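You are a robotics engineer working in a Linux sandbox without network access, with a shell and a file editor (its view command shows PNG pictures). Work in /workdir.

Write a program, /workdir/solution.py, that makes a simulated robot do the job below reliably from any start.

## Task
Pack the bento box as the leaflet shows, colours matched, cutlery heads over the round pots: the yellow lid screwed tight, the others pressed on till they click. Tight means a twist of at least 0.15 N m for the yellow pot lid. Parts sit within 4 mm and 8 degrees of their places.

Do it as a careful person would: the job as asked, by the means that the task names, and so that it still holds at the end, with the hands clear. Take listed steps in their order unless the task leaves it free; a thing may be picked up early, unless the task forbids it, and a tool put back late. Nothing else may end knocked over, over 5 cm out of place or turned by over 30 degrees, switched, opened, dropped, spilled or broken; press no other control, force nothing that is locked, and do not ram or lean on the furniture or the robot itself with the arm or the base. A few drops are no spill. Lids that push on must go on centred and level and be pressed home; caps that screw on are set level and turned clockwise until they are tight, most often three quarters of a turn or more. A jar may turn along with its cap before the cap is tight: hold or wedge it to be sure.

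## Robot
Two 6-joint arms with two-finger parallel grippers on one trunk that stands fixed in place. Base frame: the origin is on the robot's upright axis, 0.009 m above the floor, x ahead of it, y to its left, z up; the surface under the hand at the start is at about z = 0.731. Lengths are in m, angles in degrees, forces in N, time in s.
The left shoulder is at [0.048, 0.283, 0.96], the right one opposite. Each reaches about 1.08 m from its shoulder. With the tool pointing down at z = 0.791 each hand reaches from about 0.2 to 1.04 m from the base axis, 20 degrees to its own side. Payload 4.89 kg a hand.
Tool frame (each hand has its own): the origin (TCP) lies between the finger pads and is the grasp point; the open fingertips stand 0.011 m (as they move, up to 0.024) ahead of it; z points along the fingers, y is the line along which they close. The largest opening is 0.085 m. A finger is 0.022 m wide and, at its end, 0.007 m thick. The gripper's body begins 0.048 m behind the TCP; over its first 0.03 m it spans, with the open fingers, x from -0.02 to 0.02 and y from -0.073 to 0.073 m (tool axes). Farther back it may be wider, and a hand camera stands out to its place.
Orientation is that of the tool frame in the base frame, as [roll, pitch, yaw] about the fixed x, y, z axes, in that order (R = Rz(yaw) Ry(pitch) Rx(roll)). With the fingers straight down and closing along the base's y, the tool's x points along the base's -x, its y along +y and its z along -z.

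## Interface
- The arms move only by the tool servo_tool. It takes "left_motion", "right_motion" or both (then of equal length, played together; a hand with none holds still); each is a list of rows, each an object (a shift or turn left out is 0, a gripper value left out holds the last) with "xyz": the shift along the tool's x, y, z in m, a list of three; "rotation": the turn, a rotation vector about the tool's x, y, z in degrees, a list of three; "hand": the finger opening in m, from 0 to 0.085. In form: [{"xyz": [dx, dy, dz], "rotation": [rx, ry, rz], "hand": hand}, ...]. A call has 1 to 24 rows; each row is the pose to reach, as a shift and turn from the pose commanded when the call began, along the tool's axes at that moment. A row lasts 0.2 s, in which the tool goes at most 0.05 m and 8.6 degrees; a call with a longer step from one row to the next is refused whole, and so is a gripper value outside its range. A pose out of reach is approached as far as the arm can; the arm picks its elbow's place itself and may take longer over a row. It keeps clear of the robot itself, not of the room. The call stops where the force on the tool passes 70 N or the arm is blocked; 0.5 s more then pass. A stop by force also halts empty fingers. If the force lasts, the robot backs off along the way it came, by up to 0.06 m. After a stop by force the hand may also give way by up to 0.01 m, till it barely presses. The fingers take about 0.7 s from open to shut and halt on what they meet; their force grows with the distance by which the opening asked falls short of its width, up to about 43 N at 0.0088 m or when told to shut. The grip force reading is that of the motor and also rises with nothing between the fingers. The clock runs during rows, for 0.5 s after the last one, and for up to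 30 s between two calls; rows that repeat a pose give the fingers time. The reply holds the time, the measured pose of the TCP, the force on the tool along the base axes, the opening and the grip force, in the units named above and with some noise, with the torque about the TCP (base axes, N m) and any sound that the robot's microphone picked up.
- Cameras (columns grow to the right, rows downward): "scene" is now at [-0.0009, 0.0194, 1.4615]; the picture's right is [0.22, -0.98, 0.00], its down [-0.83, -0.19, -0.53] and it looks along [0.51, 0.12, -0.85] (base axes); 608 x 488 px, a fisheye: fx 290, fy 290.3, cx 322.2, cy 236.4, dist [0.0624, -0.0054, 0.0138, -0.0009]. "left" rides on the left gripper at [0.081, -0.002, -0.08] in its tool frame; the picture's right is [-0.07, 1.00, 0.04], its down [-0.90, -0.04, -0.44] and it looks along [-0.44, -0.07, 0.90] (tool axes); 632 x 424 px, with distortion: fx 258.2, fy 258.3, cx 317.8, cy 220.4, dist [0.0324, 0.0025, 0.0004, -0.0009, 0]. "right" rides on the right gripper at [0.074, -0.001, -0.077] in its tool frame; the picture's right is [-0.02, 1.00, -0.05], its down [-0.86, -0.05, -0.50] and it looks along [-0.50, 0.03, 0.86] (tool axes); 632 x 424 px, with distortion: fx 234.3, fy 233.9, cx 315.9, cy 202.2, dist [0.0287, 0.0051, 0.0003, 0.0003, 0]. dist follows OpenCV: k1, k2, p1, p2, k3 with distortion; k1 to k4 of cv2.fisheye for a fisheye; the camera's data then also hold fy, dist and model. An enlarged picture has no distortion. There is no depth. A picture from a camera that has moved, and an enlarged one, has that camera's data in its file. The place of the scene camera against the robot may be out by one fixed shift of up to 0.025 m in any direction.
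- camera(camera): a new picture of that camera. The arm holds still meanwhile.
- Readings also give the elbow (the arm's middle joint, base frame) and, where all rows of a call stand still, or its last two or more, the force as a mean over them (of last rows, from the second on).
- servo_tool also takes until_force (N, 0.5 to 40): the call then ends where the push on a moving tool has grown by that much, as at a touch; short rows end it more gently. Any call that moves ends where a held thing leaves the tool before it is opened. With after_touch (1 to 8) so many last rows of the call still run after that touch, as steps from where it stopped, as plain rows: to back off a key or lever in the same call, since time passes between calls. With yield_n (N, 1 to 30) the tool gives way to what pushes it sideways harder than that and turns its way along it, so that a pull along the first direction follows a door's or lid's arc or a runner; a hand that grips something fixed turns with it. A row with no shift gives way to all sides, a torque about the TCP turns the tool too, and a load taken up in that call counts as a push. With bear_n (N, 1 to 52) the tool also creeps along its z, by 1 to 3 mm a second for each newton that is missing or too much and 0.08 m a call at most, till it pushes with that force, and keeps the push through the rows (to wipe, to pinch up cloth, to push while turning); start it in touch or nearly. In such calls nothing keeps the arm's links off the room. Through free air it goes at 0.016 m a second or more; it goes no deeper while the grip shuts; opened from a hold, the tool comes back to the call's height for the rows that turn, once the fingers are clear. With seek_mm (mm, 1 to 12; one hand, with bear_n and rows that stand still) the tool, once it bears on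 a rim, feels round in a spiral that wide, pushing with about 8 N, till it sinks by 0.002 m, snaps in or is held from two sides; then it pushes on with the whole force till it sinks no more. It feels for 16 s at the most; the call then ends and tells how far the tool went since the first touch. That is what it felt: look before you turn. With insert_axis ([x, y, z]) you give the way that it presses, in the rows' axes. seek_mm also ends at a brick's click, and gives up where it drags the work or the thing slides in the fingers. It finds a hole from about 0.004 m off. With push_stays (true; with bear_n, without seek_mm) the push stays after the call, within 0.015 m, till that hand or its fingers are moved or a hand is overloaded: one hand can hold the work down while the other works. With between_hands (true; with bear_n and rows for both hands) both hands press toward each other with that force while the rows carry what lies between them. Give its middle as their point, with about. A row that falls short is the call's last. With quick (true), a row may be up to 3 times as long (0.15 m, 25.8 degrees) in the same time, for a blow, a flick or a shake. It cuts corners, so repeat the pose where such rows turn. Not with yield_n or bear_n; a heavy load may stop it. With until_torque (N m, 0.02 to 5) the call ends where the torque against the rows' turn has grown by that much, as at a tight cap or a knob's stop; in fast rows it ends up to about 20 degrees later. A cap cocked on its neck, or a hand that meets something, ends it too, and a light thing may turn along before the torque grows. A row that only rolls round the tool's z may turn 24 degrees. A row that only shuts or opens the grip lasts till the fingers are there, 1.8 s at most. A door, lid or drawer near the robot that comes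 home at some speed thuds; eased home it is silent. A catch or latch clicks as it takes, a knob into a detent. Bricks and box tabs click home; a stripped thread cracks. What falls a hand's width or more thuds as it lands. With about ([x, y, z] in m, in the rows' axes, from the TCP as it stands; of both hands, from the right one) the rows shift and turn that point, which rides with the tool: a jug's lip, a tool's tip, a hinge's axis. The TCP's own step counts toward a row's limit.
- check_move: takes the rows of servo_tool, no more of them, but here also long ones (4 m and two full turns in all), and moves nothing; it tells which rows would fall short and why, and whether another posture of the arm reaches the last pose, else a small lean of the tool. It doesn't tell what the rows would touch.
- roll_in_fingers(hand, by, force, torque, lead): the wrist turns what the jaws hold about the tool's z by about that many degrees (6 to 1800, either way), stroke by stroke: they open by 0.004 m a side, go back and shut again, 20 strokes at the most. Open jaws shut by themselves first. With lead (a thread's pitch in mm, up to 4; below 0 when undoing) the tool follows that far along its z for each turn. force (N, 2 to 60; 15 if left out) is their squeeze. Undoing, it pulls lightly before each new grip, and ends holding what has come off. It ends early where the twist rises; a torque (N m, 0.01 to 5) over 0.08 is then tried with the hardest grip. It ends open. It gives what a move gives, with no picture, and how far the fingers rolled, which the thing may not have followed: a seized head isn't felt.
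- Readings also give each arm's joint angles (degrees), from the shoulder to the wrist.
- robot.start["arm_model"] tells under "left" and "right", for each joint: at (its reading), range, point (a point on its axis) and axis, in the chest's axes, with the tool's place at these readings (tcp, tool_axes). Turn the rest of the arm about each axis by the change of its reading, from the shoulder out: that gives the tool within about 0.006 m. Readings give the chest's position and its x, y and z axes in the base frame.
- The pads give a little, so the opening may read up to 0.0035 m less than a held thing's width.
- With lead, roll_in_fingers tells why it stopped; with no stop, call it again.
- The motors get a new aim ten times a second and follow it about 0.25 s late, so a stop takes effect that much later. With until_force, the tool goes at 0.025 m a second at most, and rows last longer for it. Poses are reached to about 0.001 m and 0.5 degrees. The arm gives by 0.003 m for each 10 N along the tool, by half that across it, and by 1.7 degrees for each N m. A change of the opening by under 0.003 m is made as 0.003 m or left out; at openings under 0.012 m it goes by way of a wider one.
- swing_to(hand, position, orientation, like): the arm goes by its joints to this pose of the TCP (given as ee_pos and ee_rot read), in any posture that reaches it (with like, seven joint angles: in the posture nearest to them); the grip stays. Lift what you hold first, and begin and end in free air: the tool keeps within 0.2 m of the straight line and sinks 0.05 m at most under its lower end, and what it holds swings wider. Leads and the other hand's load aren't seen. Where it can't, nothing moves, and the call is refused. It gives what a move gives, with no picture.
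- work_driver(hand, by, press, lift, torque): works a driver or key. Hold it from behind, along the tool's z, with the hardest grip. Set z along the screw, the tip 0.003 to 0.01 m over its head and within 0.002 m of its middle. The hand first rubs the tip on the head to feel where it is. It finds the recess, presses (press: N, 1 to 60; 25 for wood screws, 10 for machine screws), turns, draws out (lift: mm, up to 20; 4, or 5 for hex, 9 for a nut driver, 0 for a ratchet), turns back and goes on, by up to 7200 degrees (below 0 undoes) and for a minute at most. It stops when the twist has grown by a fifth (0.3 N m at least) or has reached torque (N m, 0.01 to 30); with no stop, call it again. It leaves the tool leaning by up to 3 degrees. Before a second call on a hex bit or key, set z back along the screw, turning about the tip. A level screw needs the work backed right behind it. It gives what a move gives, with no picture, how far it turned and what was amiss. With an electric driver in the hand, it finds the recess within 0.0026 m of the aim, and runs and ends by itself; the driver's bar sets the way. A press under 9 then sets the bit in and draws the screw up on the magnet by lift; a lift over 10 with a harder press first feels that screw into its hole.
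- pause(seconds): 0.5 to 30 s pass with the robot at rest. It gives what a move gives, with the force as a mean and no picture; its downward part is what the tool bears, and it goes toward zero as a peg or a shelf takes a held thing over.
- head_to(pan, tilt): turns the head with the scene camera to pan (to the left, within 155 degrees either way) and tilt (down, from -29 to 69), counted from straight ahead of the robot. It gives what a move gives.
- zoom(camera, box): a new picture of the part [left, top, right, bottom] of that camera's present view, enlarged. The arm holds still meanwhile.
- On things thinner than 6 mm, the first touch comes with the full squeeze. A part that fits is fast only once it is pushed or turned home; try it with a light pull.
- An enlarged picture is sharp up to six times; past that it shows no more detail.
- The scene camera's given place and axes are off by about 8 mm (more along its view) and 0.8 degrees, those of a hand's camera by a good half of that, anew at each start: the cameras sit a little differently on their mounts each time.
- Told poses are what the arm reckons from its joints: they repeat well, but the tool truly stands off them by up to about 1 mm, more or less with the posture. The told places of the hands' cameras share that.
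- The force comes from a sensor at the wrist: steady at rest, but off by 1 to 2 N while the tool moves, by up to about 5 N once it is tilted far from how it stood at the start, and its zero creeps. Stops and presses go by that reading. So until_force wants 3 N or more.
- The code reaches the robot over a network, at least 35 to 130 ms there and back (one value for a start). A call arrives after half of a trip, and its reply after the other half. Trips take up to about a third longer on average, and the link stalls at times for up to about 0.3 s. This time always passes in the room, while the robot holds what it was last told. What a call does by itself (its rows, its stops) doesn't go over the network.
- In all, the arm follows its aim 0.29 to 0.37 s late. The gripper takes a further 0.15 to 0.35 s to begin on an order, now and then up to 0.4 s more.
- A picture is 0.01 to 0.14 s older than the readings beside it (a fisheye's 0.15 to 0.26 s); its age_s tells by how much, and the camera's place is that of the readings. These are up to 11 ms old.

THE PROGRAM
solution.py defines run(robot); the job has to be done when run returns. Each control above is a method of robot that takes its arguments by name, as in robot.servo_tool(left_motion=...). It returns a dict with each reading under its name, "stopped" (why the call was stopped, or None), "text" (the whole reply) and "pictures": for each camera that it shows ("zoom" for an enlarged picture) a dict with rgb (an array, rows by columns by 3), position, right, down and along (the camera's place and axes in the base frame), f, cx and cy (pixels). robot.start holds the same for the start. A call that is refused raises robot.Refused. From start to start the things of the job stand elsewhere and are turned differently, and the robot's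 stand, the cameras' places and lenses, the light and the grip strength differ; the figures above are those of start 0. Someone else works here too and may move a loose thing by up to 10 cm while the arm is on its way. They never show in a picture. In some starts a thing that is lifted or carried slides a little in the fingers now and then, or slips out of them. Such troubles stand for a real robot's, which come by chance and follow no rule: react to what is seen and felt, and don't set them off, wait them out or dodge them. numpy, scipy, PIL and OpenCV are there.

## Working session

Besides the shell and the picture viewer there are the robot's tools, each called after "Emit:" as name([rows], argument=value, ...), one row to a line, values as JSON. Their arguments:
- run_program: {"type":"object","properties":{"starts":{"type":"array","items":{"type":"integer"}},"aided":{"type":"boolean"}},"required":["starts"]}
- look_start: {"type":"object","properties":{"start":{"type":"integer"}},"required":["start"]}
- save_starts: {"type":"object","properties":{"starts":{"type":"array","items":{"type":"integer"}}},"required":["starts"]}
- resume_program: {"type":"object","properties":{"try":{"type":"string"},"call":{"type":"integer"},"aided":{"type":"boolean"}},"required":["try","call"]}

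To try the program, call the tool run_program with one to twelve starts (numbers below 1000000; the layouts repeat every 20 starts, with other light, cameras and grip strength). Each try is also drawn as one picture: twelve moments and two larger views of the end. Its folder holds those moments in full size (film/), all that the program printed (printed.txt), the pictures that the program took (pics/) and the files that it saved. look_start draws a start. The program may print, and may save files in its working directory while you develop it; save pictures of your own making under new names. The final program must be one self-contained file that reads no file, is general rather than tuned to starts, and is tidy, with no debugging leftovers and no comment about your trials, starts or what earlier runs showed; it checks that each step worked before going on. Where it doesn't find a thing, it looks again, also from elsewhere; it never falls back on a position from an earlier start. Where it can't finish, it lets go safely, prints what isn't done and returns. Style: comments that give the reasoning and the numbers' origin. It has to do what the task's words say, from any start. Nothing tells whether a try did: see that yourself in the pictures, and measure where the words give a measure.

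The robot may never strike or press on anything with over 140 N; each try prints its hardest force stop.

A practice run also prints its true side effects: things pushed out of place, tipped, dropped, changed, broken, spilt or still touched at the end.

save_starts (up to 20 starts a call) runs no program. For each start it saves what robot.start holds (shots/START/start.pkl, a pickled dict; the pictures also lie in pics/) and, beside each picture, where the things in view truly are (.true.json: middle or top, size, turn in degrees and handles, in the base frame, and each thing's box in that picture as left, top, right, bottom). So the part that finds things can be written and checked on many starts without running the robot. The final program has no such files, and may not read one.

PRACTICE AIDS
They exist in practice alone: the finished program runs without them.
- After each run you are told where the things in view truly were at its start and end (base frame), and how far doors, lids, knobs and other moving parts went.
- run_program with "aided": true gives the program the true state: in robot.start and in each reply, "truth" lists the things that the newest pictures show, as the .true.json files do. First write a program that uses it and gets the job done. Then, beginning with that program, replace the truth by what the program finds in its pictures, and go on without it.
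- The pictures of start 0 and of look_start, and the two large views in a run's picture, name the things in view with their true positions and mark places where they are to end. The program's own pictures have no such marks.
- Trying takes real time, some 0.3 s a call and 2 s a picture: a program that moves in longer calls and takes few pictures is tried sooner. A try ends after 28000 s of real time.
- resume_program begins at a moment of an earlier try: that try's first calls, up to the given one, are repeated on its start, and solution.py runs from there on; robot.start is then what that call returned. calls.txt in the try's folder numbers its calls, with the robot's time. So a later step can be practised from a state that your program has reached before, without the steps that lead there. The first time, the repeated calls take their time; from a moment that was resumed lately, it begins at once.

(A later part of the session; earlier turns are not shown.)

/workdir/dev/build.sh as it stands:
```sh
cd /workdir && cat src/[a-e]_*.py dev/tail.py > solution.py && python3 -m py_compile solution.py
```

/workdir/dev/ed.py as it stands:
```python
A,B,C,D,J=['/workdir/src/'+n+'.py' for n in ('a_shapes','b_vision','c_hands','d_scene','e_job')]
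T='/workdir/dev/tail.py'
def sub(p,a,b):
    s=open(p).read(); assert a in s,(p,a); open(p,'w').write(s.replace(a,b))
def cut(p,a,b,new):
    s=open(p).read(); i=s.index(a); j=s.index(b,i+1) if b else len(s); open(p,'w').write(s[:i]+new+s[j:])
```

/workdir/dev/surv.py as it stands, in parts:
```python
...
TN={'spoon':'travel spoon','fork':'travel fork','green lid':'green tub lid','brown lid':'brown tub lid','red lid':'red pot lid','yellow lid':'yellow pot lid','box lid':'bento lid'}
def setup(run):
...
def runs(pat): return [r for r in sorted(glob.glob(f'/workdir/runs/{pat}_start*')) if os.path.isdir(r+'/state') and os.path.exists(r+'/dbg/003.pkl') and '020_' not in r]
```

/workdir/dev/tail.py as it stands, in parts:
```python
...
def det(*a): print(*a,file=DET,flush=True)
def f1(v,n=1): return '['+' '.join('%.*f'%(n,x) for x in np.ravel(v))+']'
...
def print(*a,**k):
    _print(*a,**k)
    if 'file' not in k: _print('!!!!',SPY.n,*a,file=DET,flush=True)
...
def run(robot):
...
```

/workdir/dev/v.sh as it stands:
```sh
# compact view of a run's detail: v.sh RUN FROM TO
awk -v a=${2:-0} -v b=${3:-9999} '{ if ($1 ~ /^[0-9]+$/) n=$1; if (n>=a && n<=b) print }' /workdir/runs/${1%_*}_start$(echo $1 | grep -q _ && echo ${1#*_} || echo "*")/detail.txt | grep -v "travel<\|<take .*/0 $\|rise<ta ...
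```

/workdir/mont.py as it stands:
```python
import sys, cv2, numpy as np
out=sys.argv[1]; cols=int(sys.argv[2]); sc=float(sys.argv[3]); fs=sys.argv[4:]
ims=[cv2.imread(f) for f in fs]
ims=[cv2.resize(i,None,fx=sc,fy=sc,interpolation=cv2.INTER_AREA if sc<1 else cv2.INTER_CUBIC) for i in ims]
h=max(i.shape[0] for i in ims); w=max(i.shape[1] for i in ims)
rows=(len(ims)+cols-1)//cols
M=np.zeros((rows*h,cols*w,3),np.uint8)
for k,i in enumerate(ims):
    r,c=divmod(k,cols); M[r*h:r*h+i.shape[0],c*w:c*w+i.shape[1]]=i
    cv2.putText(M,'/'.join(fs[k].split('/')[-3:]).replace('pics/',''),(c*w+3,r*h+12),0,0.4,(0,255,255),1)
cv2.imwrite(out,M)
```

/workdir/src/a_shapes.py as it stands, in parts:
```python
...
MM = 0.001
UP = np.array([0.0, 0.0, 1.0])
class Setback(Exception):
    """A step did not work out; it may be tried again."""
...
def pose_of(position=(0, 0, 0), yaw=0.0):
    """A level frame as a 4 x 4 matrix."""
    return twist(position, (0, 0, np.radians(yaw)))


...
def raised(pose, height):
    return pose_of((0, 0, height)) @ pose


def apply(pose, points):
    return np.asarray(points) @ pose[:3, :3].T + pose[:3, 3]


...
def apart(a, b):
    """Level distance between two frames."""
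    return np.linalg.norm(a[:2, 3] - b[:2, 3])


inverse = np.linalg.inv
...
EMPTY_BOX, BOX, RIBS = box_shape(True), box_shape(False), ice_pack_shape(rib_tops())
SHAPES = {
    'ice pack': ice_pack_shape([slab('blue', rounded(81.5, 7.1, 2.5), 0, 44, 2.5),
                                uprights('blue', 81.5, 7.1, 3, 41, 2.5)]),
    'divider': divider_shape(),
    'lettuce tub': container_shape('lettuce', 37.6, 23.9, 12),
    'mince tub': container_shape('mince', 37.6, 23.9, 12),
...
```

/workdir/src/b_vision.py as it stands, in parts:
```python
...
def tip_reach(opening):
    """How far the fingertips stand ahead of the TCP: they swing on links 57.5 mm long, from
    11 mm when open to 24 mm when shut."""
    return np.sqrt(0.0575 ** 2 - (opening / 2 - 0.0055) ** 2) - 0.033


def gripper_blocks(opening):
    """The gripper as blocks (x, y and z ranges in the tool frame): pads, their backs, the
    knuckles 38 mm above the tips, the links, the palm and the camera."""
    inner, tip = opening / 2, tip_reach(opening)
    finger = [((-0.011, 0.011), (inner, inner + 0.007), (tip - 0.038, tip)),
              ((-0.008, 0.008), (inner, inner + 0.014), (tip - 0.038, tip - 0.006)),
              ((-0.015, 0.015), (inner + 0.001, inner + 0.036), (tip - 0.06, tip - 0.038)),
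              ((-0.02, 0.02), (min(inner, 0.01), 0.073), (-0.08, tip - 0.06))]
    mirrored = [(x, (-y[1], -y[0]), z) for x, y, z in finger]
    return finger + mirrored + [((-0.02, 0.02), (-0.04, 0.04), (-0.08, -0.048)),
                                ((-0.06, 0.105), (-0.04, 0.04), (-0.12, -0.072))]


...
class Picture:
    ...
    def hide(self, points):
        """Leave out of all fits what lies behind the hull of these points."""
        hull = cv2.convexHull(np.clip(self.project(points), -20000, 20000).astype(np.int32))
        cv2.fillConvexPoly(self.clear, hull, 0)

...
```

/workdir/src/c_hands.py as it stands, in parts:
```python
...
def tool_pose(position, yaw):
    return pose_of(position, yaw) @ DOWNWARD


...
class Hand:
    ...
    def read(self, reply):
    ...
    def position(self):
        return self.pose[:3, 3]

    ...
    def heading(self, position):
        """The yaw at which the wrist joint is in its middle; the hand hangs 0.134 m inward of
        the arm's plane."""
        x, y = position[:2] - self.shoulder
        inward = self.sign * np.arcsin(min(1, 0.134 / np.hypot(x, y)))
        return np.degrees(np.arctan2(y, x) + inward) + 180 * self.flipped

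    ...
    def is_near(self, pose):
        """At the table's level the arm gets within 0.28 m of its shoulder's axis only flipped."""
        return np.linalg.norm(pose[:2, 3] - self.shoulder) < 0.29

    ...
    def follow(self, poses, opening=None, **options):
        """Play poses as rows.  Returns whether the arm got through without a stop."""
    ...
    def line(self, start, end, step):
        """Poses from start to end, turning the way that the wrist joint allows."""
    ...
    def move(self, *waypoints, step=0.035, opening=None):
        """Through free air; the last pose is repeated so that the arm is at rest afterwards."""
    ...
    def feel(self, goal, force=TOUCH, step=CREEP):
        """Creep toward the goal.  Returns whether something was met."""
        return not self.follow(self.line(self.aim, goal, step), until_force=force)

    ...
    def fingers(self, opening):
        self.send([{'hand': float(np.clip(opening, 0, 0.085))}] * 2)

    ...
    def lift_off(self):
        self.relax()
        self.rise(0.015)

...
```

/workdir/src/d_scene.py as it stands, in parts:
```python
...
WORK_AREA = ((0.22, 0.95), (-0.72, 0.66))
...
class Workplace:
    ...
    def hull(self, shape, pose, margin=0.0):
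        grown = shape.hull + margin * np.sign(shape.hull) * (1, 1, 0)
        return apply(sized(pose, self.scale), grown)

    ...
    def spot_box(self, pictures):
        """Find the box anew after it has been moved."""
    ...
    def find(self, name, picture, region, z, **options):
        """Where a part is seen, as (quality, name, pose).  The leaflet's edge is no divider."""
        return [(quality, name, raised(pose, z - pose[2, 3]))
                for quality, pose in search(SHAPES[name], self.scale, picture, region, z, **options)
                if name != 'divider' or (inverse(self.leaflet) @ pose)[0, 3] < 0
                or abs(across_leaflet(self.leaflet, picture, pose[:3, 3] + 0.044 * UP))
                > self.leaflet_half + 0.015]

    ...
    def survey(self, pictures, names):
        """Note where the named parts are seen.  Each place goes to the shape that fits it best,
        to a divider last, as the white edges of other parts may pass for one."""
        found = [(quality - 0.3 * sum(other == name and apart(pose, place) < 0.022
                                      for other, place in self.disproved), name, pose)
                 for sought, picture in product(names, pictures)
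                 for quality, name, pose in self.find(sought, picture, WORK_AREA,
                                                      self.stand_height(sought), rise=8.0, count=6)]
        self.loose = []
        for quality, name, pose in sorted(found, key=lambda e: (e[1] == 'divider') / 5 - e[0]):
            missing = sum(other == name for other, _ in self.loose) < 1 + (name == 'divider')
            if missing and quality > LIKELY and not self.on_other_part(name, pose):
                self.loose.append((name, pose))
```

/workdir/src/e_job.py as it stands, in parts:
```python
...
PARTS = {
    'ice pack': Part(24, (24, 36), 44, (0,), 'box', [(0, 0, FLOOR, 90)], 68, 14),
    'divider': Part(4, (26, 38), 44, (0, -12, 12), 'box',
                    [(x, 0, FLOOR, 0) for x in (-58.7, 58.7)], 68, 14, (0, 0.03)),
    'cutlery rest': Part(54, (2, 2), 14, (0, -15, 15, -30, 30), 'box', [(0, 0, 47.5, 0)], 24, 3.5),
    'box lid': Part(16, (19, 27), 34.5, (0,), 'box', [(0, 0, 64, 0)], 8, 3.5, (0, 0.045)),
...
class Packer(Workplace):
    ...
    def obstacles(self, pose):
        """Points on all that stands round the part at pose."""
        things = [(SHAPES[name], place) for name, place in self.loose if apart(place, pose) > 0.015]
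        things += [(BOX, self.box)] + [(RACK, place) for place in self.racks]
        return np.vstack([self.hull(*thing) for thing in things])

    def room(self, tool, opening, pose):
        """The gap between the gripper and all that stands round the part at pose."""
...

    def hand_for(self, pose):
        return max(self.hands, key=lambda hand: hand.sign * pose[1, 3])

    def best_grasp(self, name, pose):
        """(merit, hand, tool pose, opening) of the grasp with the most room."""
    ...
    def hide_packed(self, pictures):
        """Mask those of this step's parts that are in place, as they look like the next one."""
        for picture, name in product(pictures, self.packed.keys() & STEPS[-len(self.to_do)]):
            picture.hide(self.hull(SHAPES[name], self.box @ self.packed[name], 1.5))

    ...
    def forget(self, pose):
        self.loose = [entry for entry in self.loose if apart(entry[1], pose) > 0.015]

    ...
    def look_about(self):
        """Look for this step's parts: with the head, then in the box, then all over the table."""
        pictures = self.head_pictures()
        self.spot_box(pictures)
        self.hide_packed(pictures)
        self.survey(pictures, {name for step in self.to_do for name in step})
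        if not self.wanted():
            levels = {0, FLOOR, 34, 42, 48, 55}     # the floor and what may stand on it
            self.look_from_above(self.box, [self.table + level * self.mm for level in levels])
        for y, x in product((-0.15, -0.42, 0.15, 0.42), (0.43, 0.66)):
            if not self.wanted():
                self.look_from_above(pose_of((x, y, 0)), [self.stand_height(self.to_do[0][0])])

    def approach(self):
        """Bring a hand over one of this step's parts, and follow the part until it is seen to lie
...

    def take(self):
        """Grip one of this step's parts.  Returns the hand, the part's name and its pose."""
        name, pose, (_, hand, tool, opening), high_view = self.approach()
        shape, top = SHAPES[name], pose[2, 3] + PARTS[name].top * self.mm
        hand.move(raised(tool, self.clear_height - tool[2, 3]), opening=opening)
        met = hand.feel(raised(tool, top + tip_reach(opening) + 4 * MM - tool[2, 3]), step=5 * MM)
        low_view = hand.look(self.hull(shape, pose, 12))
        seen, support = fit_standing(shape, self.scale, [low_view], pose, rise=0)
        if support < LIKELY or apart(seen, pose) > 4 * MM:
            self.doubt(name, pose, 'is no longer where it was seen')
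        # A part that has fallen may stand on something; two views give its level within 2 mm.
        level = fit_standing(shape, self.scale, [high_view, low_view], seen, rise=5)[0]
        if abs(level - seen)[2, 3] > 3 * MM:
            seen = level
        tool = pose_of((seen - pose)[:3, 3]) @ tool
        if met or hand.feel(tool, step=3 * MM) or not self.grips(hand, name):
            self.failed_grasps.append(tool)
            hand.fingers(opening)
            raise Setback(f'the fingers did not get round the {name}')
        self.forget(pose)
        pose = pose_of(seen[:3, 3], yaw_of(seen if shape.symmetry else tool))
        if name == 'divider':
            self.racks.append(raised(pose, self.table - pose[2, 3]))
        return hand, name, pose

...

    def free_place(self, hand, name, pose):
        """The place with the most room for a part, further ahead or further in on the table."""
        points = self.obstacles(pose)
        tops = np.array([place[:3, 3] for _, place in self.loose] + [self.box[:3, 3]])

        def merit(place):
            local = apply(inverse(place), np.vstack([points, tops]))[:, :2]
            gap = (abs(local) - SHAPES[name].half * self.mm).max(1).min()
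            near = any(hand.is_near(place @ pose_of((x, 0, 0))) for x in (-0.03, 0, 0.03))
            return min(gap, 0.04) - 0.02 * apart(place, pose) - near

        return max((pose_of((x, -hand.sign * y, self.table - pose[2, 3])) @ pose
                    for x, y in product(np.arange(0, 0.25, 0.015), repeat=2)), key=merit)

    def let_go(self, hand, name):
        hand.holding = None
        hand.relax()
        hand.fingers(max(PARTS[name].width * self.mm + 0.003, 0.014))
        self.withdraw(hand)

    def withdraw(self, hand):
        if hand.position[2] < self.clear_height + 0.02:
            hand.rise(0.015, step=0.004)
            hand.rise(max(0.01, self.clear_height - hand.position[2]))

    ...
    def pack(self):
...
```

```bash
cd /workdir && python3 mont.py /tmp/leaf.png 2 1.0 runs/033_start1[0-4]/dbg/052.jpg runs/032_start44/dbg/052.jpg; df -h /workdir | tail -1; nproc; cat dev/surv.py
```

```text
/dev/vda        252G   12G   70G  15% /
2
# head survey offline on all saved runs
exec(open('/workdir/dev/off.py').read())
import os,re
from multiprocessing import Pool
TN={'spoon':'travel spoon','fork':'travel fork','green lid':'green tub lid','brown lid':'brown tub lid','red lid':'red pot lid','yellow lid':'yellow pot lid','box lid':'bento lid'}
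def setup(run):
    st=sorted(int(f[:-4]) for f in os.listdir(run+'/state'))[0]
    S=pickle.load(open(f'{run}/state/{st}.pkl','rb'))
    w=Packer.__new__(Packer); w.disproved=[]; w.__dict__.update(S['d']); w.disproved=[]
    pics=[loadp(f'{run}/dbg/{n:03d}.pkl') for n in range(st-4,st+1) if os.path.exists(f'{run}/dbg/{n:03d}.pkl')][:3]
    for p in pics: p.camera.error=S['err'][0]
    truth={}
    for p in pics:
        for t in p.D['truth'] or []: truth[(t['name'],round(t['centre'][0],2),round(t['centre'][1],2))]=t
    return w,pics,list(truth.values())
def runs(pat): return [r for r in sorted(glob.glob(f'/workdir/runs/{pat}_start*')) if os.path.isdir(r+'/state') and os.path.exists(r+'/dbg/003.pkl') and '020_' not in r]
```

View /tmp/leaf.png

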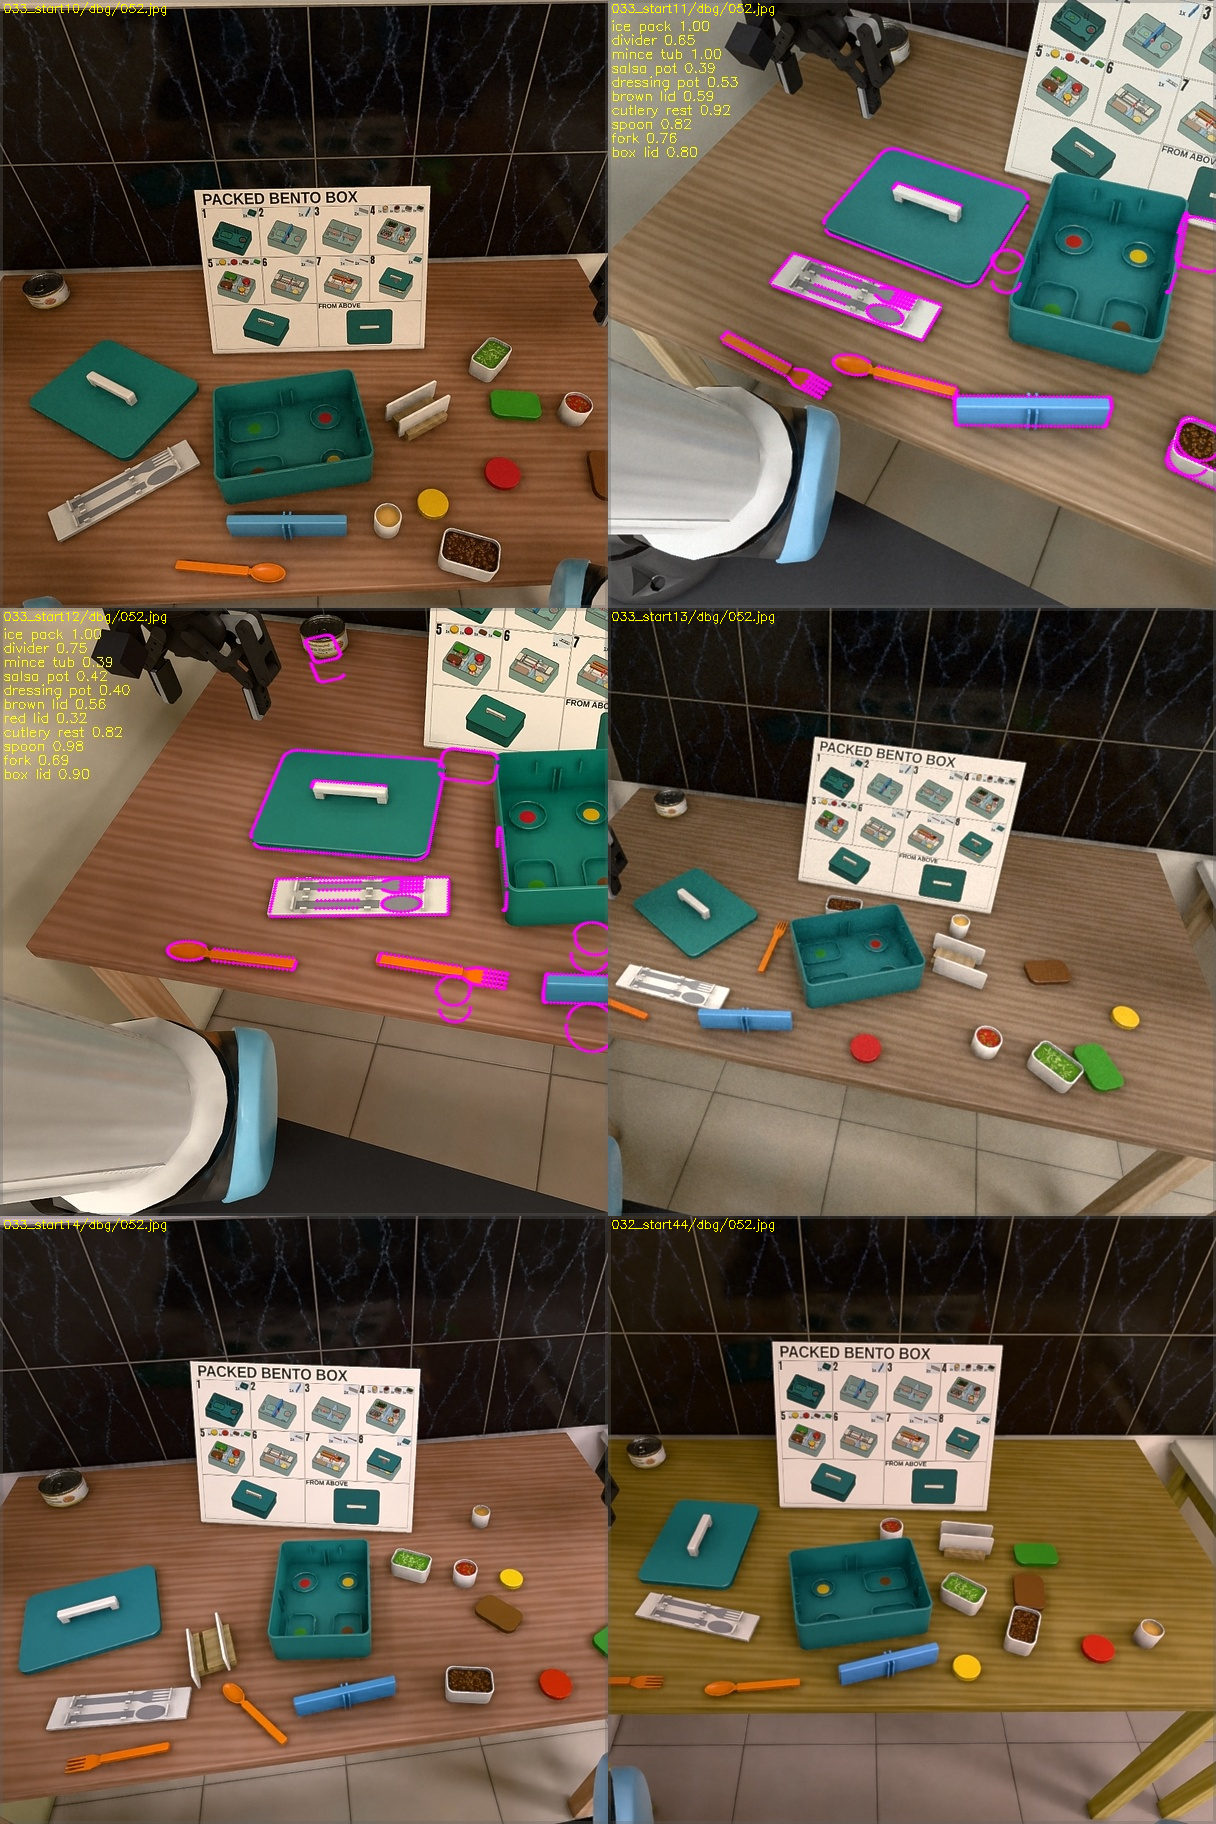

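```bash
cd /workdir && W=170 sh dev/v.sh 033_13 0 9999 | grep -n -A14 "approach fork" | head -80; ls runs/033_start13; grep -n "" runs/033_start13/printed.txt | head
```

```text
489:== approach fork [662.0 239.8 742.7] -2.7 merit -6.5 room -9.1
490-489 l feel<take 16 p [641.7 240.9 784.9] [-179.8 -0.1 177.5] F [0.6 0.2 0.0] T [0.00 0.08 0.01] w 23.7/0 stopped in row 16 
491- 490 fit take fork 0.91 d [0.1 0.1 0.0] [0.0 0.0 0.0] at [662.1 240.0 742.7] -2.6
492- 487 fit take fork 0.95 d [-0.1 -0.1 -0.0] [0.0 0.0 -0.0] at [662.0 239.9 742.6] -2.7
493-!!!! 491 the fingers did not get round the fork; trying again
494-492 l move<rise<withdraw 5 p [641.1 240.8 800.5] [-179.9 -0.1 177.5] F [0.6 0.1 -0.4] T [-0.01 0.09 -0.01] w 23.7/0 
495-493 l move<rise<withdraw 5 p [641.0 240.6 854.2] [-179.9 -0.1 177.5] F [0.9 0.3 -0.1] T [-0.03 0.13 0.00] w 23.7/0 
496- 495 search fork [1.00 1.00 0.98 0.64 0.16 0.16] [662.2 239.6 742.6] -2.7
497- 497 search fork [1.00 1.00 0.98 0.52 0.18 0.14] [662.0 239.9 742.6] -2.7
498:== approach fork [662.0 239.9 742.7] -2.7 merit -7.5 room -9.1
499-499 l feel<take 16 p [653.1 239.7 790.2] [-179.7 0.1 176.9] F [0.2 0.5 0.5] T [-0.02 0.06 0.02] w 22.9/0 stopped in row 16 
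500- 500 fit take fork 0.93 d [0.2 -0.2 0.0] [0.0 0.0 0.0] at [662.2 239.6 742.7] -2.6
501- 497 fit take fork 1.00 d [-0.3 0.1 0.2] [0.0 0.0 -0.0] at [661.9 239.8 742.9] -2.7
502-!!!! 501 the fingers did not get round the fork; trying again
503-502 l move<rise<withdraw 5 p [652.4 240.1 805.5] [-179.9 0.0 176.9] F [0.7 0.5 -0.1] T [-0.07 0.08 0.00] w 23.1/0 
504-503 l move<rise<withdraw 5 p [652.3 240.2 854.3] [-179.9 0.0 176.9] F [0.4 0.1 -0.6] T [-0.01 0.06 -0.02] w 23.1/0 
505- 505 search fork [1.00 0.96 0.77 0.64 0.14 0.08] [662.0 239.7 742.7] -2.7
506- 507 search fork [0.96 0.91 0.74 0.61 0.20 0.12] [662.1 239.9 742.7] -2.7
507:== approach fork [662.1 239.9 742.7] -2.7 merit -8.5 room -9.1
508- 510 fit take fork 0.90 d [-0.4 -0.0 0.0] [0.0 0.0 0.1] at [661.6 239.9 742.7] -2.6
509- 507 fit take fork 0.95 d [0.6 0.0 -0.3] [0.0 0.0 -0.0] at [662.3 239.9 742.3] -2.7
510-512 l fingers<grips<take 2 p [625.3 241.1 770.7] [180.0 0.1 177.6] F [0.5 0.0 0.4] T [0.00 0.07 0.02] w 11.7/44 
511-513 l move<rise<lift 5 p [625.2 241.0 790.9] [180.0 0.1 177.6] F [0.4 0.3 -0.4] T [-0.03 0.06 -0.01] w 11.2/44 
512-514 l move<lift 6 p [625.2 241.0 849.9] [180.0 0.1 177.6] F [0.8 0.2 -0.1] T [-0.02 0.12 -0.02] w 11.2/44 
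513- 516 fit find_box box 1.00 d [1.1 0.1 -0.1] [0.0 0.0 -0.4] at [649.7 75.7 742.6] -65.2
514-517 l move<sight<set_in 3 p [633.0 145.1 849.7] [-180.0 -0.3 114.6] F [0.6 -0.1 0.2] T [0.02 0.06 -0.01] w 11.2/43 
515- 516 fit remeasure cutlery rest 0.86 d [-0.0 0.4 0.0] [0.0 0.0 0.4] at [650.7 75.6 787.9] -64.7
516- 519 fit held fork 0.89 d [-0.9 0.3 -0.1] [0.0 -0.0 0.2] at [648.0 113.1 821.4] -65.2
517- 519 fit held fork 0.83 d [0.0 0.3 -0.7] [0.0 -0.0 0.1] at [648.3 112.3 820.8] -65.3
518- 519 fit held fork 0.83 d [0.0 0.3 4.3] [0.0 -0.0 0.1] at [648.3 112.3 820.8] -65.3
519- 519 fit held fork 0.48 d [-0.2 -0.1 -0.7] [-0.0 0.0 0.0] at [647.8 112.4 810.8] -65.4
520- 519 fit held fork 0.89 d [-0.3 0.3 3.1] [0.0 -0.4 0.2] at [648.2 112.6 820.5] -65.2
521- 519 fit held fork 0.85 d [-2.2 0.2 1.6] [0.0 0.5 0.1] at [649.8 108.9 819.1] -65.3
calls.txt
dbg
detail.txt
film
film.png
pics
printed.txt
solution.py
state
1:the mince tub is not where it was seen; trying again
2:the mince tub is not where it was seen; trying again
3:the fingers did not get round the fork; trying again
4:the fingers did not get round the fork; trying again
5:left: [] calls 562 cpu 109
```

```bash
cd /workdir && grep -H "== approach" runs/0{21,22,25,26,28,31,32,33}_*/detail.txt | sed 's/runs\///; s/\/detail.txt:== approach//' | awk '{print $NF, $0}' | sort -g | head -40 | cut -c1-110
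```

```text
-19.5 022_start29 red lid [861.6 -431.5 737.6] -0.0 merit -16.0 room -19.5
-19.4 022_start29 red lid [861.8 -431.5 737.6] -0.0 merit -15.8 room -19.4
-17.8 031_start44 divider [924.9 -169.0 751.7] -0.6 merit -16.2 room -17.8
-15.6 032_start103 spoon [383.2 65.0 743.5] -139.9 merit -14.1 room -15.6
-9.1 033_start13 fork [662.0 239.8 742.7] -2.7 merit -6.5 room -9.1
-9.1 033_start13 fork [662.0 239.9 742.7] -2.7 merit -7.5 room -9.1
-9.1 033_start13 fork [662.1 239.9 742.7] -2.7 merit -8.5 room -9.1
-8.8 026_start21 spoon [341.7 155.7 741.3] 72.2 merit -6.5 room -8.8
-8.4 022_start1 spoon [342.2 156.3 741.0] 72.3 merit -6.2 room -8.4
-3.9 032_start103 spoon [374.5 58.8 743.5] -121.2 merit -2.5 room -3.9
-1.9 021_start5 fork [351.5 226.1 739.0] 86.2 merit 0.2 room -1.9
-1.8 031_start69 red lid [862.4 -431.9 737.4] -0.0 merit 1.6 room -1.8
-1.7 033_start12 cutlery rest [468.9 326.1 729.9] -74.0 merit 1.6 room -1.7
0.4 022_start6 cutlery rest [677.0 179.5 732.5] 159.0 merit 3.9 room 0.4
0.7 025_start29 red lid [861.6 -431.8 737.6] -0.0 merit 3.2 room 0.7
0.9 026_start49 red lid [862.9 -431.2 737.9] -0.0 merit 3.4 room 0.9
2.4 026_start25 fork [351.6 226.6 738.8] 86.2 merit 4.5 room 2.4
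2.7 033_start13 divider [708.5 -117.2 747.9] 74.2 merit 5.0 room 2.7
3.0 026_start23 divider [638.2 -269.3 749.6] 105.0 merit 6.3 room 3.0
3.1 025_start29 divider [429.4 -561.1 742.7] 105.7 merit 6.3 room 3.1
3.2 022_start1 divider [423.6 -386.7 746.6] 143.0 merit 5.7 room 3.2
4.0 032_start85 fork [350.7 226.6 739.2] 86.3 merit 6.1 room 4.0
4.3 033_start10 ice pack [325.7 44.6 747.5] 85.8 merit 7.4 room 4.3
4.4 028_start47 cutlery rest [439.5 299.3 747.9] -91.2 merit 5.0 room 4.4
4.5 022_start29 divider [429.5 -561.3 742.7] 105.7 merit 7.8 room 4.5
4.5 028_start42 cutlery rest [569.1 324.8 730.9] -98.7 merit 7.6 room 4.5
4.6 025_start27 mince tub [717.4 -188.6 747.5] 111.4 merit 7.9 room 4.6
4.7 022_start2 mince tub [810.0 -156.8 730.6] 71.1 merit 8.0 room 4.7
4.8 022_start8 cutlery rest [500.8 269.3 730.1] -92.0 merit 7.0 room 4.8
4.8 028_start48 cutlery rest [498.9 268.4 729.9] -92.2 merit 7.0 room 4.8
4.9 025_start28 cutlery rest [499.0 269.1 729.4] -92.1 merit 8.0 room 4.9
4.9 026_start26 mince tub [578.4 -314.2 732.2] 175.6 merit 8.5 room 4.9
5.1 026_start49 dressing pot [705.6 -428.6 737.9] -0.0 merit 8.5 room 5.1
5.2 026_start26 cutlery rest [675.8 180.1 732.2] 159.0 merit 5.6 room 5.2
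5.3 026_start22 cutlery rest [568.6 324.3 730.5] -98.6 merit 8.2 room 5.3
5.3 028_start42 dressing pot [721.0 -185.6 730.9] -0.0 merit 8.5 room 5.3
5.3 028_start47 mince tub [717.4 -188.3 747.9] 111.5 merit 8.3 room 5.3
5.8 031_start69 dressing pot [704.9 -429.0 737.4] -0.0 merit 8.5 room 5.8
5.9 021_start5 divider [637.7 111.5 744.8] 69.4 merit 7.3 room 5.9
5.9 022_start6 mince tub [578.6 -314.5 732.5] -4.6 merit 8.6 room 5.9
```

```bash
cd /workdir && cat dev/slips.py; python3 dev/slips.py '0[23]?' | cut -c1-220
```

```text
import glob,re,pickle,os,sys,numpy as np
TN={'spoon':'travel spoon','fork':'travel fork','green lid':'green tub lid','brown lid':'brown tub lid','red lid':'red pot lid','yellow lid':'yellow pot lid','box lid':'bento lid'}
N=0;picks=0
for d in sorted(glob.glob('/workdir/runs/%s_start*'%sys.argv[1])):
    if not os.path.exists(d+'/detail.txt'): continue
    L=open(d+'/detail.txt').read().split('\n'); N+=1
    for i,l in enumerate(L):
        m=re.match(r'== approach (.*?) \[',l)
        if m: name=m[1]; picks+=1
        if 'grips<take' in l: z0=np.array(re.search(r'p \[(.*?)\]',l)[1].split(),float); n0=int(l.split()[0]); rows=0
        if re.match(r'\d+ [lr] ',l) and 'left the tool' not in l and 'rows' in dir(): rows+=int(l.split()[3])+2.5
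        if 'left the tool' in l and 'lift_off' not in l:
            n=int(l.split()[0]); p=np.array(re.search(r'p \[(.*?)\]',l)[1].split(),float); t=None
            for k in range(n,n+120):
                f=f'{d}/dbg/{k:03d}.pkl'
                if os.path.exists(f):
                    c=[x for x in pickle.load(open(f,'rb')).get('truth') or [] if x['name']==TN.get(name,name)]
                    if c: t=min(c,key=lambda x:np.linalg.norm(np.array(x['centre'][:2])*1000-p[:2])); break
            print(d[14:],n,name,l.split()[2][-16:],re.search(r'row (\d+)',l)[1]+'/'+l.split()[3] if 'in row' in l else '','t %.1f'%(0.2*(rows-4.5+int((re.search(r'row (\d+)',l) or [0,0])[1]))),'moved',(p-z0).round(),'tilt',t and t['tilt'],'off',t and (np.array(t['centre'][:2])*1000-p[:2]).round(),'|',[x for x in L if 'left: ' in x][-1][9:30] if any('left: ' in x for x in L) else '')
print(N,'runs',picks,'picks')
020_start5 52 ice pack move<rise<lift 5/6 t 2.5 moved [ 0.  0. 80.] tilt None off None | eft: [['ice pack'], [
022_start1 116 divider l<find_box<sight 8/19 t 4.8 moved [ 10. 225.  79.] tilt 0 off [ -8. -96.] | left: [] calls 544 cp
025_start24 175 salsa pot move<rise<lift 5/5 t 1.0 moved [ 0. -0. 20.] tilt 0 off [-2.  1.] | left: [] calls 543 cp
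028_start42 413 yellow lid l<find_box<sight 8/19 t 5.0 moved [-20. 219.  87.] tilt 0 off [ -3. -45.] | left: [] calls 702 cp
028_start47 92 divider move<lift 4/6 t 2.3 moved [-0.  0. 75.] tilt 0 off [-4.  2.] | left: [] calls 550 cp
028_start48 406 brown lid l<find_box<sight 5/24 t 4.4 moved [31. 85. 87.] tilt 0 off [ 54. -25.] | left: [] calls 574 cp
031_start102 228 lettuce tub move<lift 6/7 t 2.7 moved [ 0. -0. 86.] tilt 0 off [-4. -3.] | left: [] calls 582 cp
031_start69 268 yellow lid l<find_box<sight 8/17 t 4.8 moved [ 26. 203.  77.] tilt 0 off [ -2. -85.] | left: [] calls 584 cp
032_start103 497 spoon l<find_box<sight 6/14 t 4.6 moved [ 74. -59.  85.] tilt 0 off [-40.   7.] | left: [] calls 581 cp
032_start103 515 spoon move<lift 7/7 t 2.9 moved [-0.  0. 85.] tilt 0 off [-10. -27.] | left: [] calls 581 cp
032_start68 93 divider l<find_box<sight 19/21 t 7.2 moved [ 91. 587.  81.] tilt 180 off [ 28. -89.] | left: [['dressing pot
032_start68 326 dressing pot move<lift 5/7 t 2.5 moved [-0. -0. 81.] tilt 88 off [ -4. -39.] | left: [['dressing pot
033_start12 163 salsa pot move<lift 4/7 t 2.3 moved [-0. -0. 72.] tilt None off None | left: [] calls 575 cp
033_start12 384 brown lid move<lift 7/7 t 2.9 moved [-9. -1. 88.] tilt None off None | left: [] calls 575 cp
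59 runs 659 picks
```

```bash
cd /workdir && cat > /tmp/e.py <<'EOF'
exec(open('/workdir/dev/ed.py').read())
sub(B,"""              ((-0.02, 0.02), (min(inner, 0.01), 0.073), (-0.08, tip - 0.06))]""",
"""              ((-0.02, 0.02), (min(inner, 0.01), min(inner + 0.048, 0.073)), (-0.08, tip - 0.06)),
              ((-0.02, 0.02), (0.01, 0.073), (-0.08, tip - 0.075))]""")
sub(D,'''        to a divider last, as the white edges of other parts may pass for one."""
''','''        to a divider last, as the white edges of other parts may pass for one."""
        for picture in pictures:        # so that a part counts even if the box hides half of it
            picture.hide(self.hull(BOX, self.box, 2)[len(BOX.footprint):])
''')
sub(J,"""        self.spot_box(pictures)
        self.hide_packed(pictures)
""","""        self.spot_box(pictures)
""")
cut(J,"    def free_place(","    def let_go(",'''    def free_place(self, hand, name, pose):
        """The place with the most room for a part, further ahead or further in on the table."""
        def merit(place):
            near = any(hand.is_near(place @ pose_of((x, 0, 0))) for x in (-0.03, 0, 0.03))
            return min(self.gap(name, pose, place), 0.04) - 0.02 * apart(place, pose) - near

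        return max((pose_of((x, -hand.sign * y, self.table - pose[2, 3])) @ pose
                    for x, y in product(np.arange(0, 0.25, 0.015), repeat=2)), key=merit)

''')
sub(J,"    def hand_for(",'''    def gap(self, name, pose, place):
        """The level gap to all other things if the part at pose lay at place instead."""
        middles = [other[:3, 3] for _, other in self.loose] + [self.box[:3, 3]]
        points = apply(inverse(place), np.vstack([self.obstacles(pose), middles]))
        return (abs(points[:, :2]) - SHAPES[name].half * self.mm).max(1).min()

    def hand_for(''')
sub(J,"    def take(self):",'''    def drag_clear(self, hand, name, pose):
        """Slide a flat part to where there is room to grip it, under the shut fingertips."""
        def merit(shift):
            squeeze = min(self.gap(name, pose, shift @ pose), 3 * MM)
            return self.best_grasp(name, shift @ pose)[0] + 3 * squeeze - 0.01 * apart(shift @ pose, pose)

        self.forget(pose)
        steps = np.linspace(-0.03, 0.03, 7)
        shift = max((pose_of((x, y, 0)) for x, y in product(steps, steps)), key=merit)
        middle = pose[:3, 3] + tip_reach(0) * UP
        tool = max((tool_pose(middle, hand.heading(middle) + turn) for turn in range(-150, 151, 15)),
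                   key=lambda tool: self.room(raised(tool, 7 * self.mm), 0, pose))
        self.withdraw(hand)
        hand.move(raised(tool, self.clear_height - tool[2, 3]), opening=0)
        hand.feel(tool, step=3 * MM)
        if hand.position[2] < middle[2] + (PARTS[name].top + 3) * self.mm:
            hand.follow(hand.line(hand.aim, shift @ hand.aim, 4 * MM), bear_n=6)
        hand.lift_off()
        self.loose.append((name, shift @ pose))

    def take(self):''')
sub(J,"""            hand.fingers(opening)
            raise Setback(f'the fingers did not""","""            hand.fingers(opening)
            if PARTS[name].top < 15 and self.room(tool, opening, pose) < 2 * MM:
                self.drag_clear(hand, name, pose)
            raise Setback(f'the fingers did not""")
EOF
python3 /tmp/e.py && sh dev/build.sh && grep "==== state" runs/033_start13/detail.txt | tail -5; cat > /tmp/t.py <<'EOF'
exec(open('/workdir/dev/surv.py').read())
def one(run):
    w,pics,truth=setup(run); old=w.loose
    w.survey(pics,SHAPES); out=[]
    for name,pose in w.loose:
        T=[t['centre'][:2] for t in truth if t['name']==TN.get(name,name)] if truth else [p[:2,3] for n,p in old if n==name]
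        d=[np.linalg.norm(np.array(t)-pose[:2,3]) for t in T]
        if not d or min(d)>0.016: out.append('%s off %s at %s'%(name,f1(np.array(d)*1000,0),f1(pose[:2,3]*1000,0)))
    miss=[n for n in SHAPES if n not in dict(w.loose)]
    return run[-12:]+' %d '%(len(w.loose))+' '.join(out)+(' MISSING %s'%miss if miss else '')
if __name__=='__main__':
    with Pool(2) as P:
        for l in P.imap(one,sum((runs(a) for a in sys.argv[1:]),[])):
            if not l.endswith(' 15 '): print(l)
EOF
cp /tmp/t.py dev/surv4.py; python3 dev/surv4.py '03*' '02[568]'
```

```text
==== state 429 left [['cutlery rest']] cpu 106
==== state 456 left [['spoon', 'fork']] cpu 107
==== state 483 left [['fork']] cpu 107
==== state 530 left [['box lid']] cpu 108
==== state 561 left [] cpu 109
Still running in the background as job /tmp/bash_jobs.1000/3a63825f3918 (pid 8962).
```

```bash
cat /tmp/bash_jobs.1000/3a63825f3918/std*; cd /workdir; cat > /tmp/x.py <<'EOF'
name,pose,(m,hand,tool,opening),pic=w.approach()
hand.move(raised(tool, w.clear_height - tool[2, 3]), opening=opening)
w.drag_clear(hand,name,pose)
det('dragged to',f1(w.loose[-1][1][:3,3]*1000))
w.withdraw(hand)
w.pack()
EOF
echo '{"state":"/workdir/runs/033_start13/state/483.pkl","exec":"/tmp/x.py"}' > dev/cfg.json; cp /tmp/x.py dev/x_drag.py; sed -i 's/\/tmp\/x.py/\/workdir\/dev\/x_drag.py/' dev/cfg.json
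```

```text
==== state 429 left [['cutlery rest']] cpu 106
==== state 456 left [['spoon', 'fork']] cpu 107
==== state 483 left [['fork']] cpu 107
==== state 530 left [['box lid']] cpu 108
==== state 561 left [] cpu 109
/031_start44 15 brown lid off [20] at [663 -247]
/032_start44 15 brown lid off [20] at [664 -247]
/033_start13 15 mince tub off [261] at [777 115]
/026_start22 15 spoon off [324] at [494 452] fork off [328] at [473 133]
/028_start44 15 brown lid off [18] at [662 -246]
```

Emit:
resume_program(try="033_start13", call=483)

```text
start 13: the program ran to its end; ended at 1071 s after 77 calls; force stops 0; side effects: none; picture: runs/037_start13/film.png
truly, at the start (base frame, m): bento box middle [0.647, 0.074, 0.777], turned -65.0 degrees; ice pack middle [0.472, 0.232, 0.764], turned 10.0 degrees; divider middle [0.653, -0.121, 0.764], turned 75.0 degrees; divider middle [0.709, -0.117, 0.769], turned 74.0 degrees; lettuce tub middle [0.49, -0.274, 0.761], turned 54.0 degrees; mince tub middle [0.775, 0.118, 0.761], turned 90.0 degrees; salsa pot middle [0.513, -0.169, 0.761], turned 82.0 degrees; dressing pot middle [0.777, -0.119, 0.761], turned -56.0 degrees; travel fork middle [0.662, 0.24, 0.747], turned -3.0 degrees; travel spoon middle [0.465, 0.477, 0.747], turned 79.0 degrees; cutlery rest middle [0.522, 0.39, 0.75], turned -94.0 degrees; green tub lid middle [0.513, -0.348, 0.748], turned 23.0 degrees; brown tub lid middle [0.704, -0.287, 0.748], turned 105.0 degrees; red pot lid middle [0.469, 0.024, 0.748], turned 120.0 degrees; yellow pot lid middle [0.625, -0.411, 0.748], turned 12.0 degrees; bento lid middle [0.725, 0.428, 0.76], turned 57.0 degrees
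truly, at the end (base frame, m): bento box middle [0.65, 0.077, 0.777], turned -65.0 degrees; ice pack middle [0.651, 0.077, 0.768], turned 115.0 degrees; divider middle [0.626, 0.128, 0.768], turned -64.0 degrees; mince tub middle [0.589, 0.11, 0.765], turned -65.0 degrees; dressing pot middle [0.637, 0.008, 0.765], turned 18.0 degrees; travel fork middle [0.664, 0.082, 0.801], turned -65.0 degrees; travel spoon middle [0.639, 0.069, 0.801], turned -65.0 degrees; cutlery rest middle [0.651, 0.076, 0.795], turned -65.0 degrees; red pot lid middle [0.711, 0.044, 0.781], turned 146.0 degrees; bento lid middle [0.65, 0.077, 0.821], turned -65.0 degrees
left: [] calls 560 cpu 4
```

```bash
cd /workdir; W=170 sh dev/v.sh 037_13 483 508; cat > /tmp/t.py <<'EOF'
exec(open('/workdir/dev/surv.py').read())
w,pics,truth=setup('/workdir/runs/026_start22')
print([(n,f1(p[:2,3]*1000,0)) for n,p in w.loose if n in('spoon','fork')])
for p in pics:
  for n in ('spoon','fork'):
    print(n,[('%.2f'%q,f1(po[:2,3]*1000,0)) for q,_,po in w.find(n,p,WORK_AREA,w.table,rise=8.0,count=6) if q>0.3])
EOF
python3 /tmp/t.py;  python3 mont.py /tmp/m.png 3 0.7 $(ls runs/037_start13/dbg/*.jpg | sed -n 2,7p)
```

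```text
 486 search fork [1.00 1.00 0.74 0.28 0.25 0.19] [662.0 239.8 742.6] -2.7
 488 search fork [0.91 0.91 0.75 0.53 0.27 0.24] [661.9 240.0 742.6] -2.7
== approach fork [661.9 240.0 742.7] -2.7 merit -5.8 room -7.4
489 l move 2 p [625.9 241.4 855.1] [-179.8 0.1 177.3] F [0.1 0.9 0.5] T [-0.12 0.00 0.02] w 23.7/0 
490 l move<rise<withdraw<drag_clear 5 p [626.1 241.6 870.0] [-179.8 0.1 177.3] F [0.1 0.4 -0.4] T [-0.05 0.02 0.00] w 23.7/0 
491 l move<rise<withdraw<drag_clear 2 p [626.0 241.5 880.0] [-179.8 0.1 177.3] F [0.7 0.3 -0.1] T [-0.05 0.08 -0.01] w 23.7/0 
492 l move<drag_clear 12 p [662.1 240.1 855.0] [-179.8 -0.3 101.0] F [-0.2 0.6 0.5] T [-0.10 -0.03 0.01] w 0.0/36 
493 l feel<drag_clear 24 p [662.2 240.0 784.5] [-179.8 -0.3 101.1] F [0.6 0.4 0.2] T [-0.04 0.09 0.01] w 0.0/36 
494 l feel<drag_clear 6 p [662.2 239.7 775.3] [-179.8 -0.2 100.6] F [0.4 0.4 1.4] T [-0.10 0.04 0.02] w 0.0/35 stopped in row 5 (
495 l drag_clear 8 {'bear_n': 6} p [642.2 259.5 775.2] [179.8 0.0 100.5] F [1.1 -0.8 4.3] T [-0.03 0.03 0.00] w 0.0/34 
496 l relax<lift_off<drag_clear 3 p [642.3 259.8 775.1] [-180.0 -0.1 100.5] F [0.5 0.6 2.9] T [0.00 0.09 -0.01] w 0.0/34 
497 l move<rise<lift_off<drag_clear 3 p [641.6 259.9 789.0] [-180.0 -0.1 100.5] F [0.4 0.1 -0.1] T [-0.03 0.07 -0.01] w 0.0/36 
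dragged to [641.9 260.0 742.7]
498 l move<rise<withdraw 5 p [641.8 259.9 804.1] [-180.0 -0.1 100.5] F [0.4 0.4 -0.4] T [-0.07 0.05 0.00] w 0.0/36 
499 l move<rise<withdraw 5 p [642.5 260.3 855.1] [-180.0 -0.1 100.5] F [0.5 0.1 -0.2] T [-0.02 0.07 0.00] w 0.0/35 
 501 search fork [1.00 1.00 0.98 0.74 0.37 0.10] [642.1 259.8 742.5] -2.7
 503 search fork [1.00 1.00 0.76 0.61 0.16 0.14] [642.0 259.6 742.6] -2.7
== approach fork [642.0 259.6 742.7] -2.7 merit 8.6 room 6.6
 506 fit take fork 0.97 d [-0.8 0.4 0.0] [0.0 0.0 0.0] at [641.2 260.0 742.7] -2.7
 503 fit take fork 0.92 d [0.8 -0.2 -0.3] [0.0 0.0 -0.0] at [642.0 259.7 742.4] -2.7
508 l fingers<grips<take 2 p [620.2 260.2 769.7] [-179.9 0.1 177.4] F [0.4 0.3 0.7] T [-0.05 0.03 0.00] w 11.7/44 
[('spoon', '[494 452]'), ('fork', '[471 132]')]
spoon [('0.50', '[690 -648]'), ('0.48', '[691 -649]'), ('0.42', '[693 -650]'), ('0.36', '[405 -178]'), ('0.35', '[673 -642]'), ('0.32', '[403 -155]')]
fork [('0.31', '[694 -651]'), ('0.31', '[694 -651]'), ('0.30', '[697 -652]')]
spoon [('0.82', '[467 130]'), ('0.82', '[467 130]'), ('0.82', '[468 131]'), ('0.82', '[468 131]'), ('0.63', '[471 132]'), ('0.46', '[484 173]'), ('0.45', '[461 116]'), ('0.35', '[469 124]')]
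fork [('0.60', '[473 133]'), ('0.58', '[473 133]'), ('0.58', '[473 133]'), ('0.49', '[469 132]'), ('0.41', '[480 155]'), ('0.38', '[470 124]'), ('0.34', '[470 121]')]
spoon [('0.87', '[494 452]'), ('0.87', '[493 451]'), ('0.86', '[470 132]'), ('0.85', '[489 446]'), ('0.80', '[498 456]'), ('0.55', '[473 133]'), ('0.53', '[470 126]'), ('0.42', '[461 101]')]
fork [('0.78', '[502 460]'), ('0.77', '[501 459]'), ('0.76', '[502 460]'), ('0.62', '[496 456]'), ('0.56', '[472 132]'), ('0.48', '[463 118]'), ('0.47', '[477 136]'), ('0.44', '[469 124]')]
```

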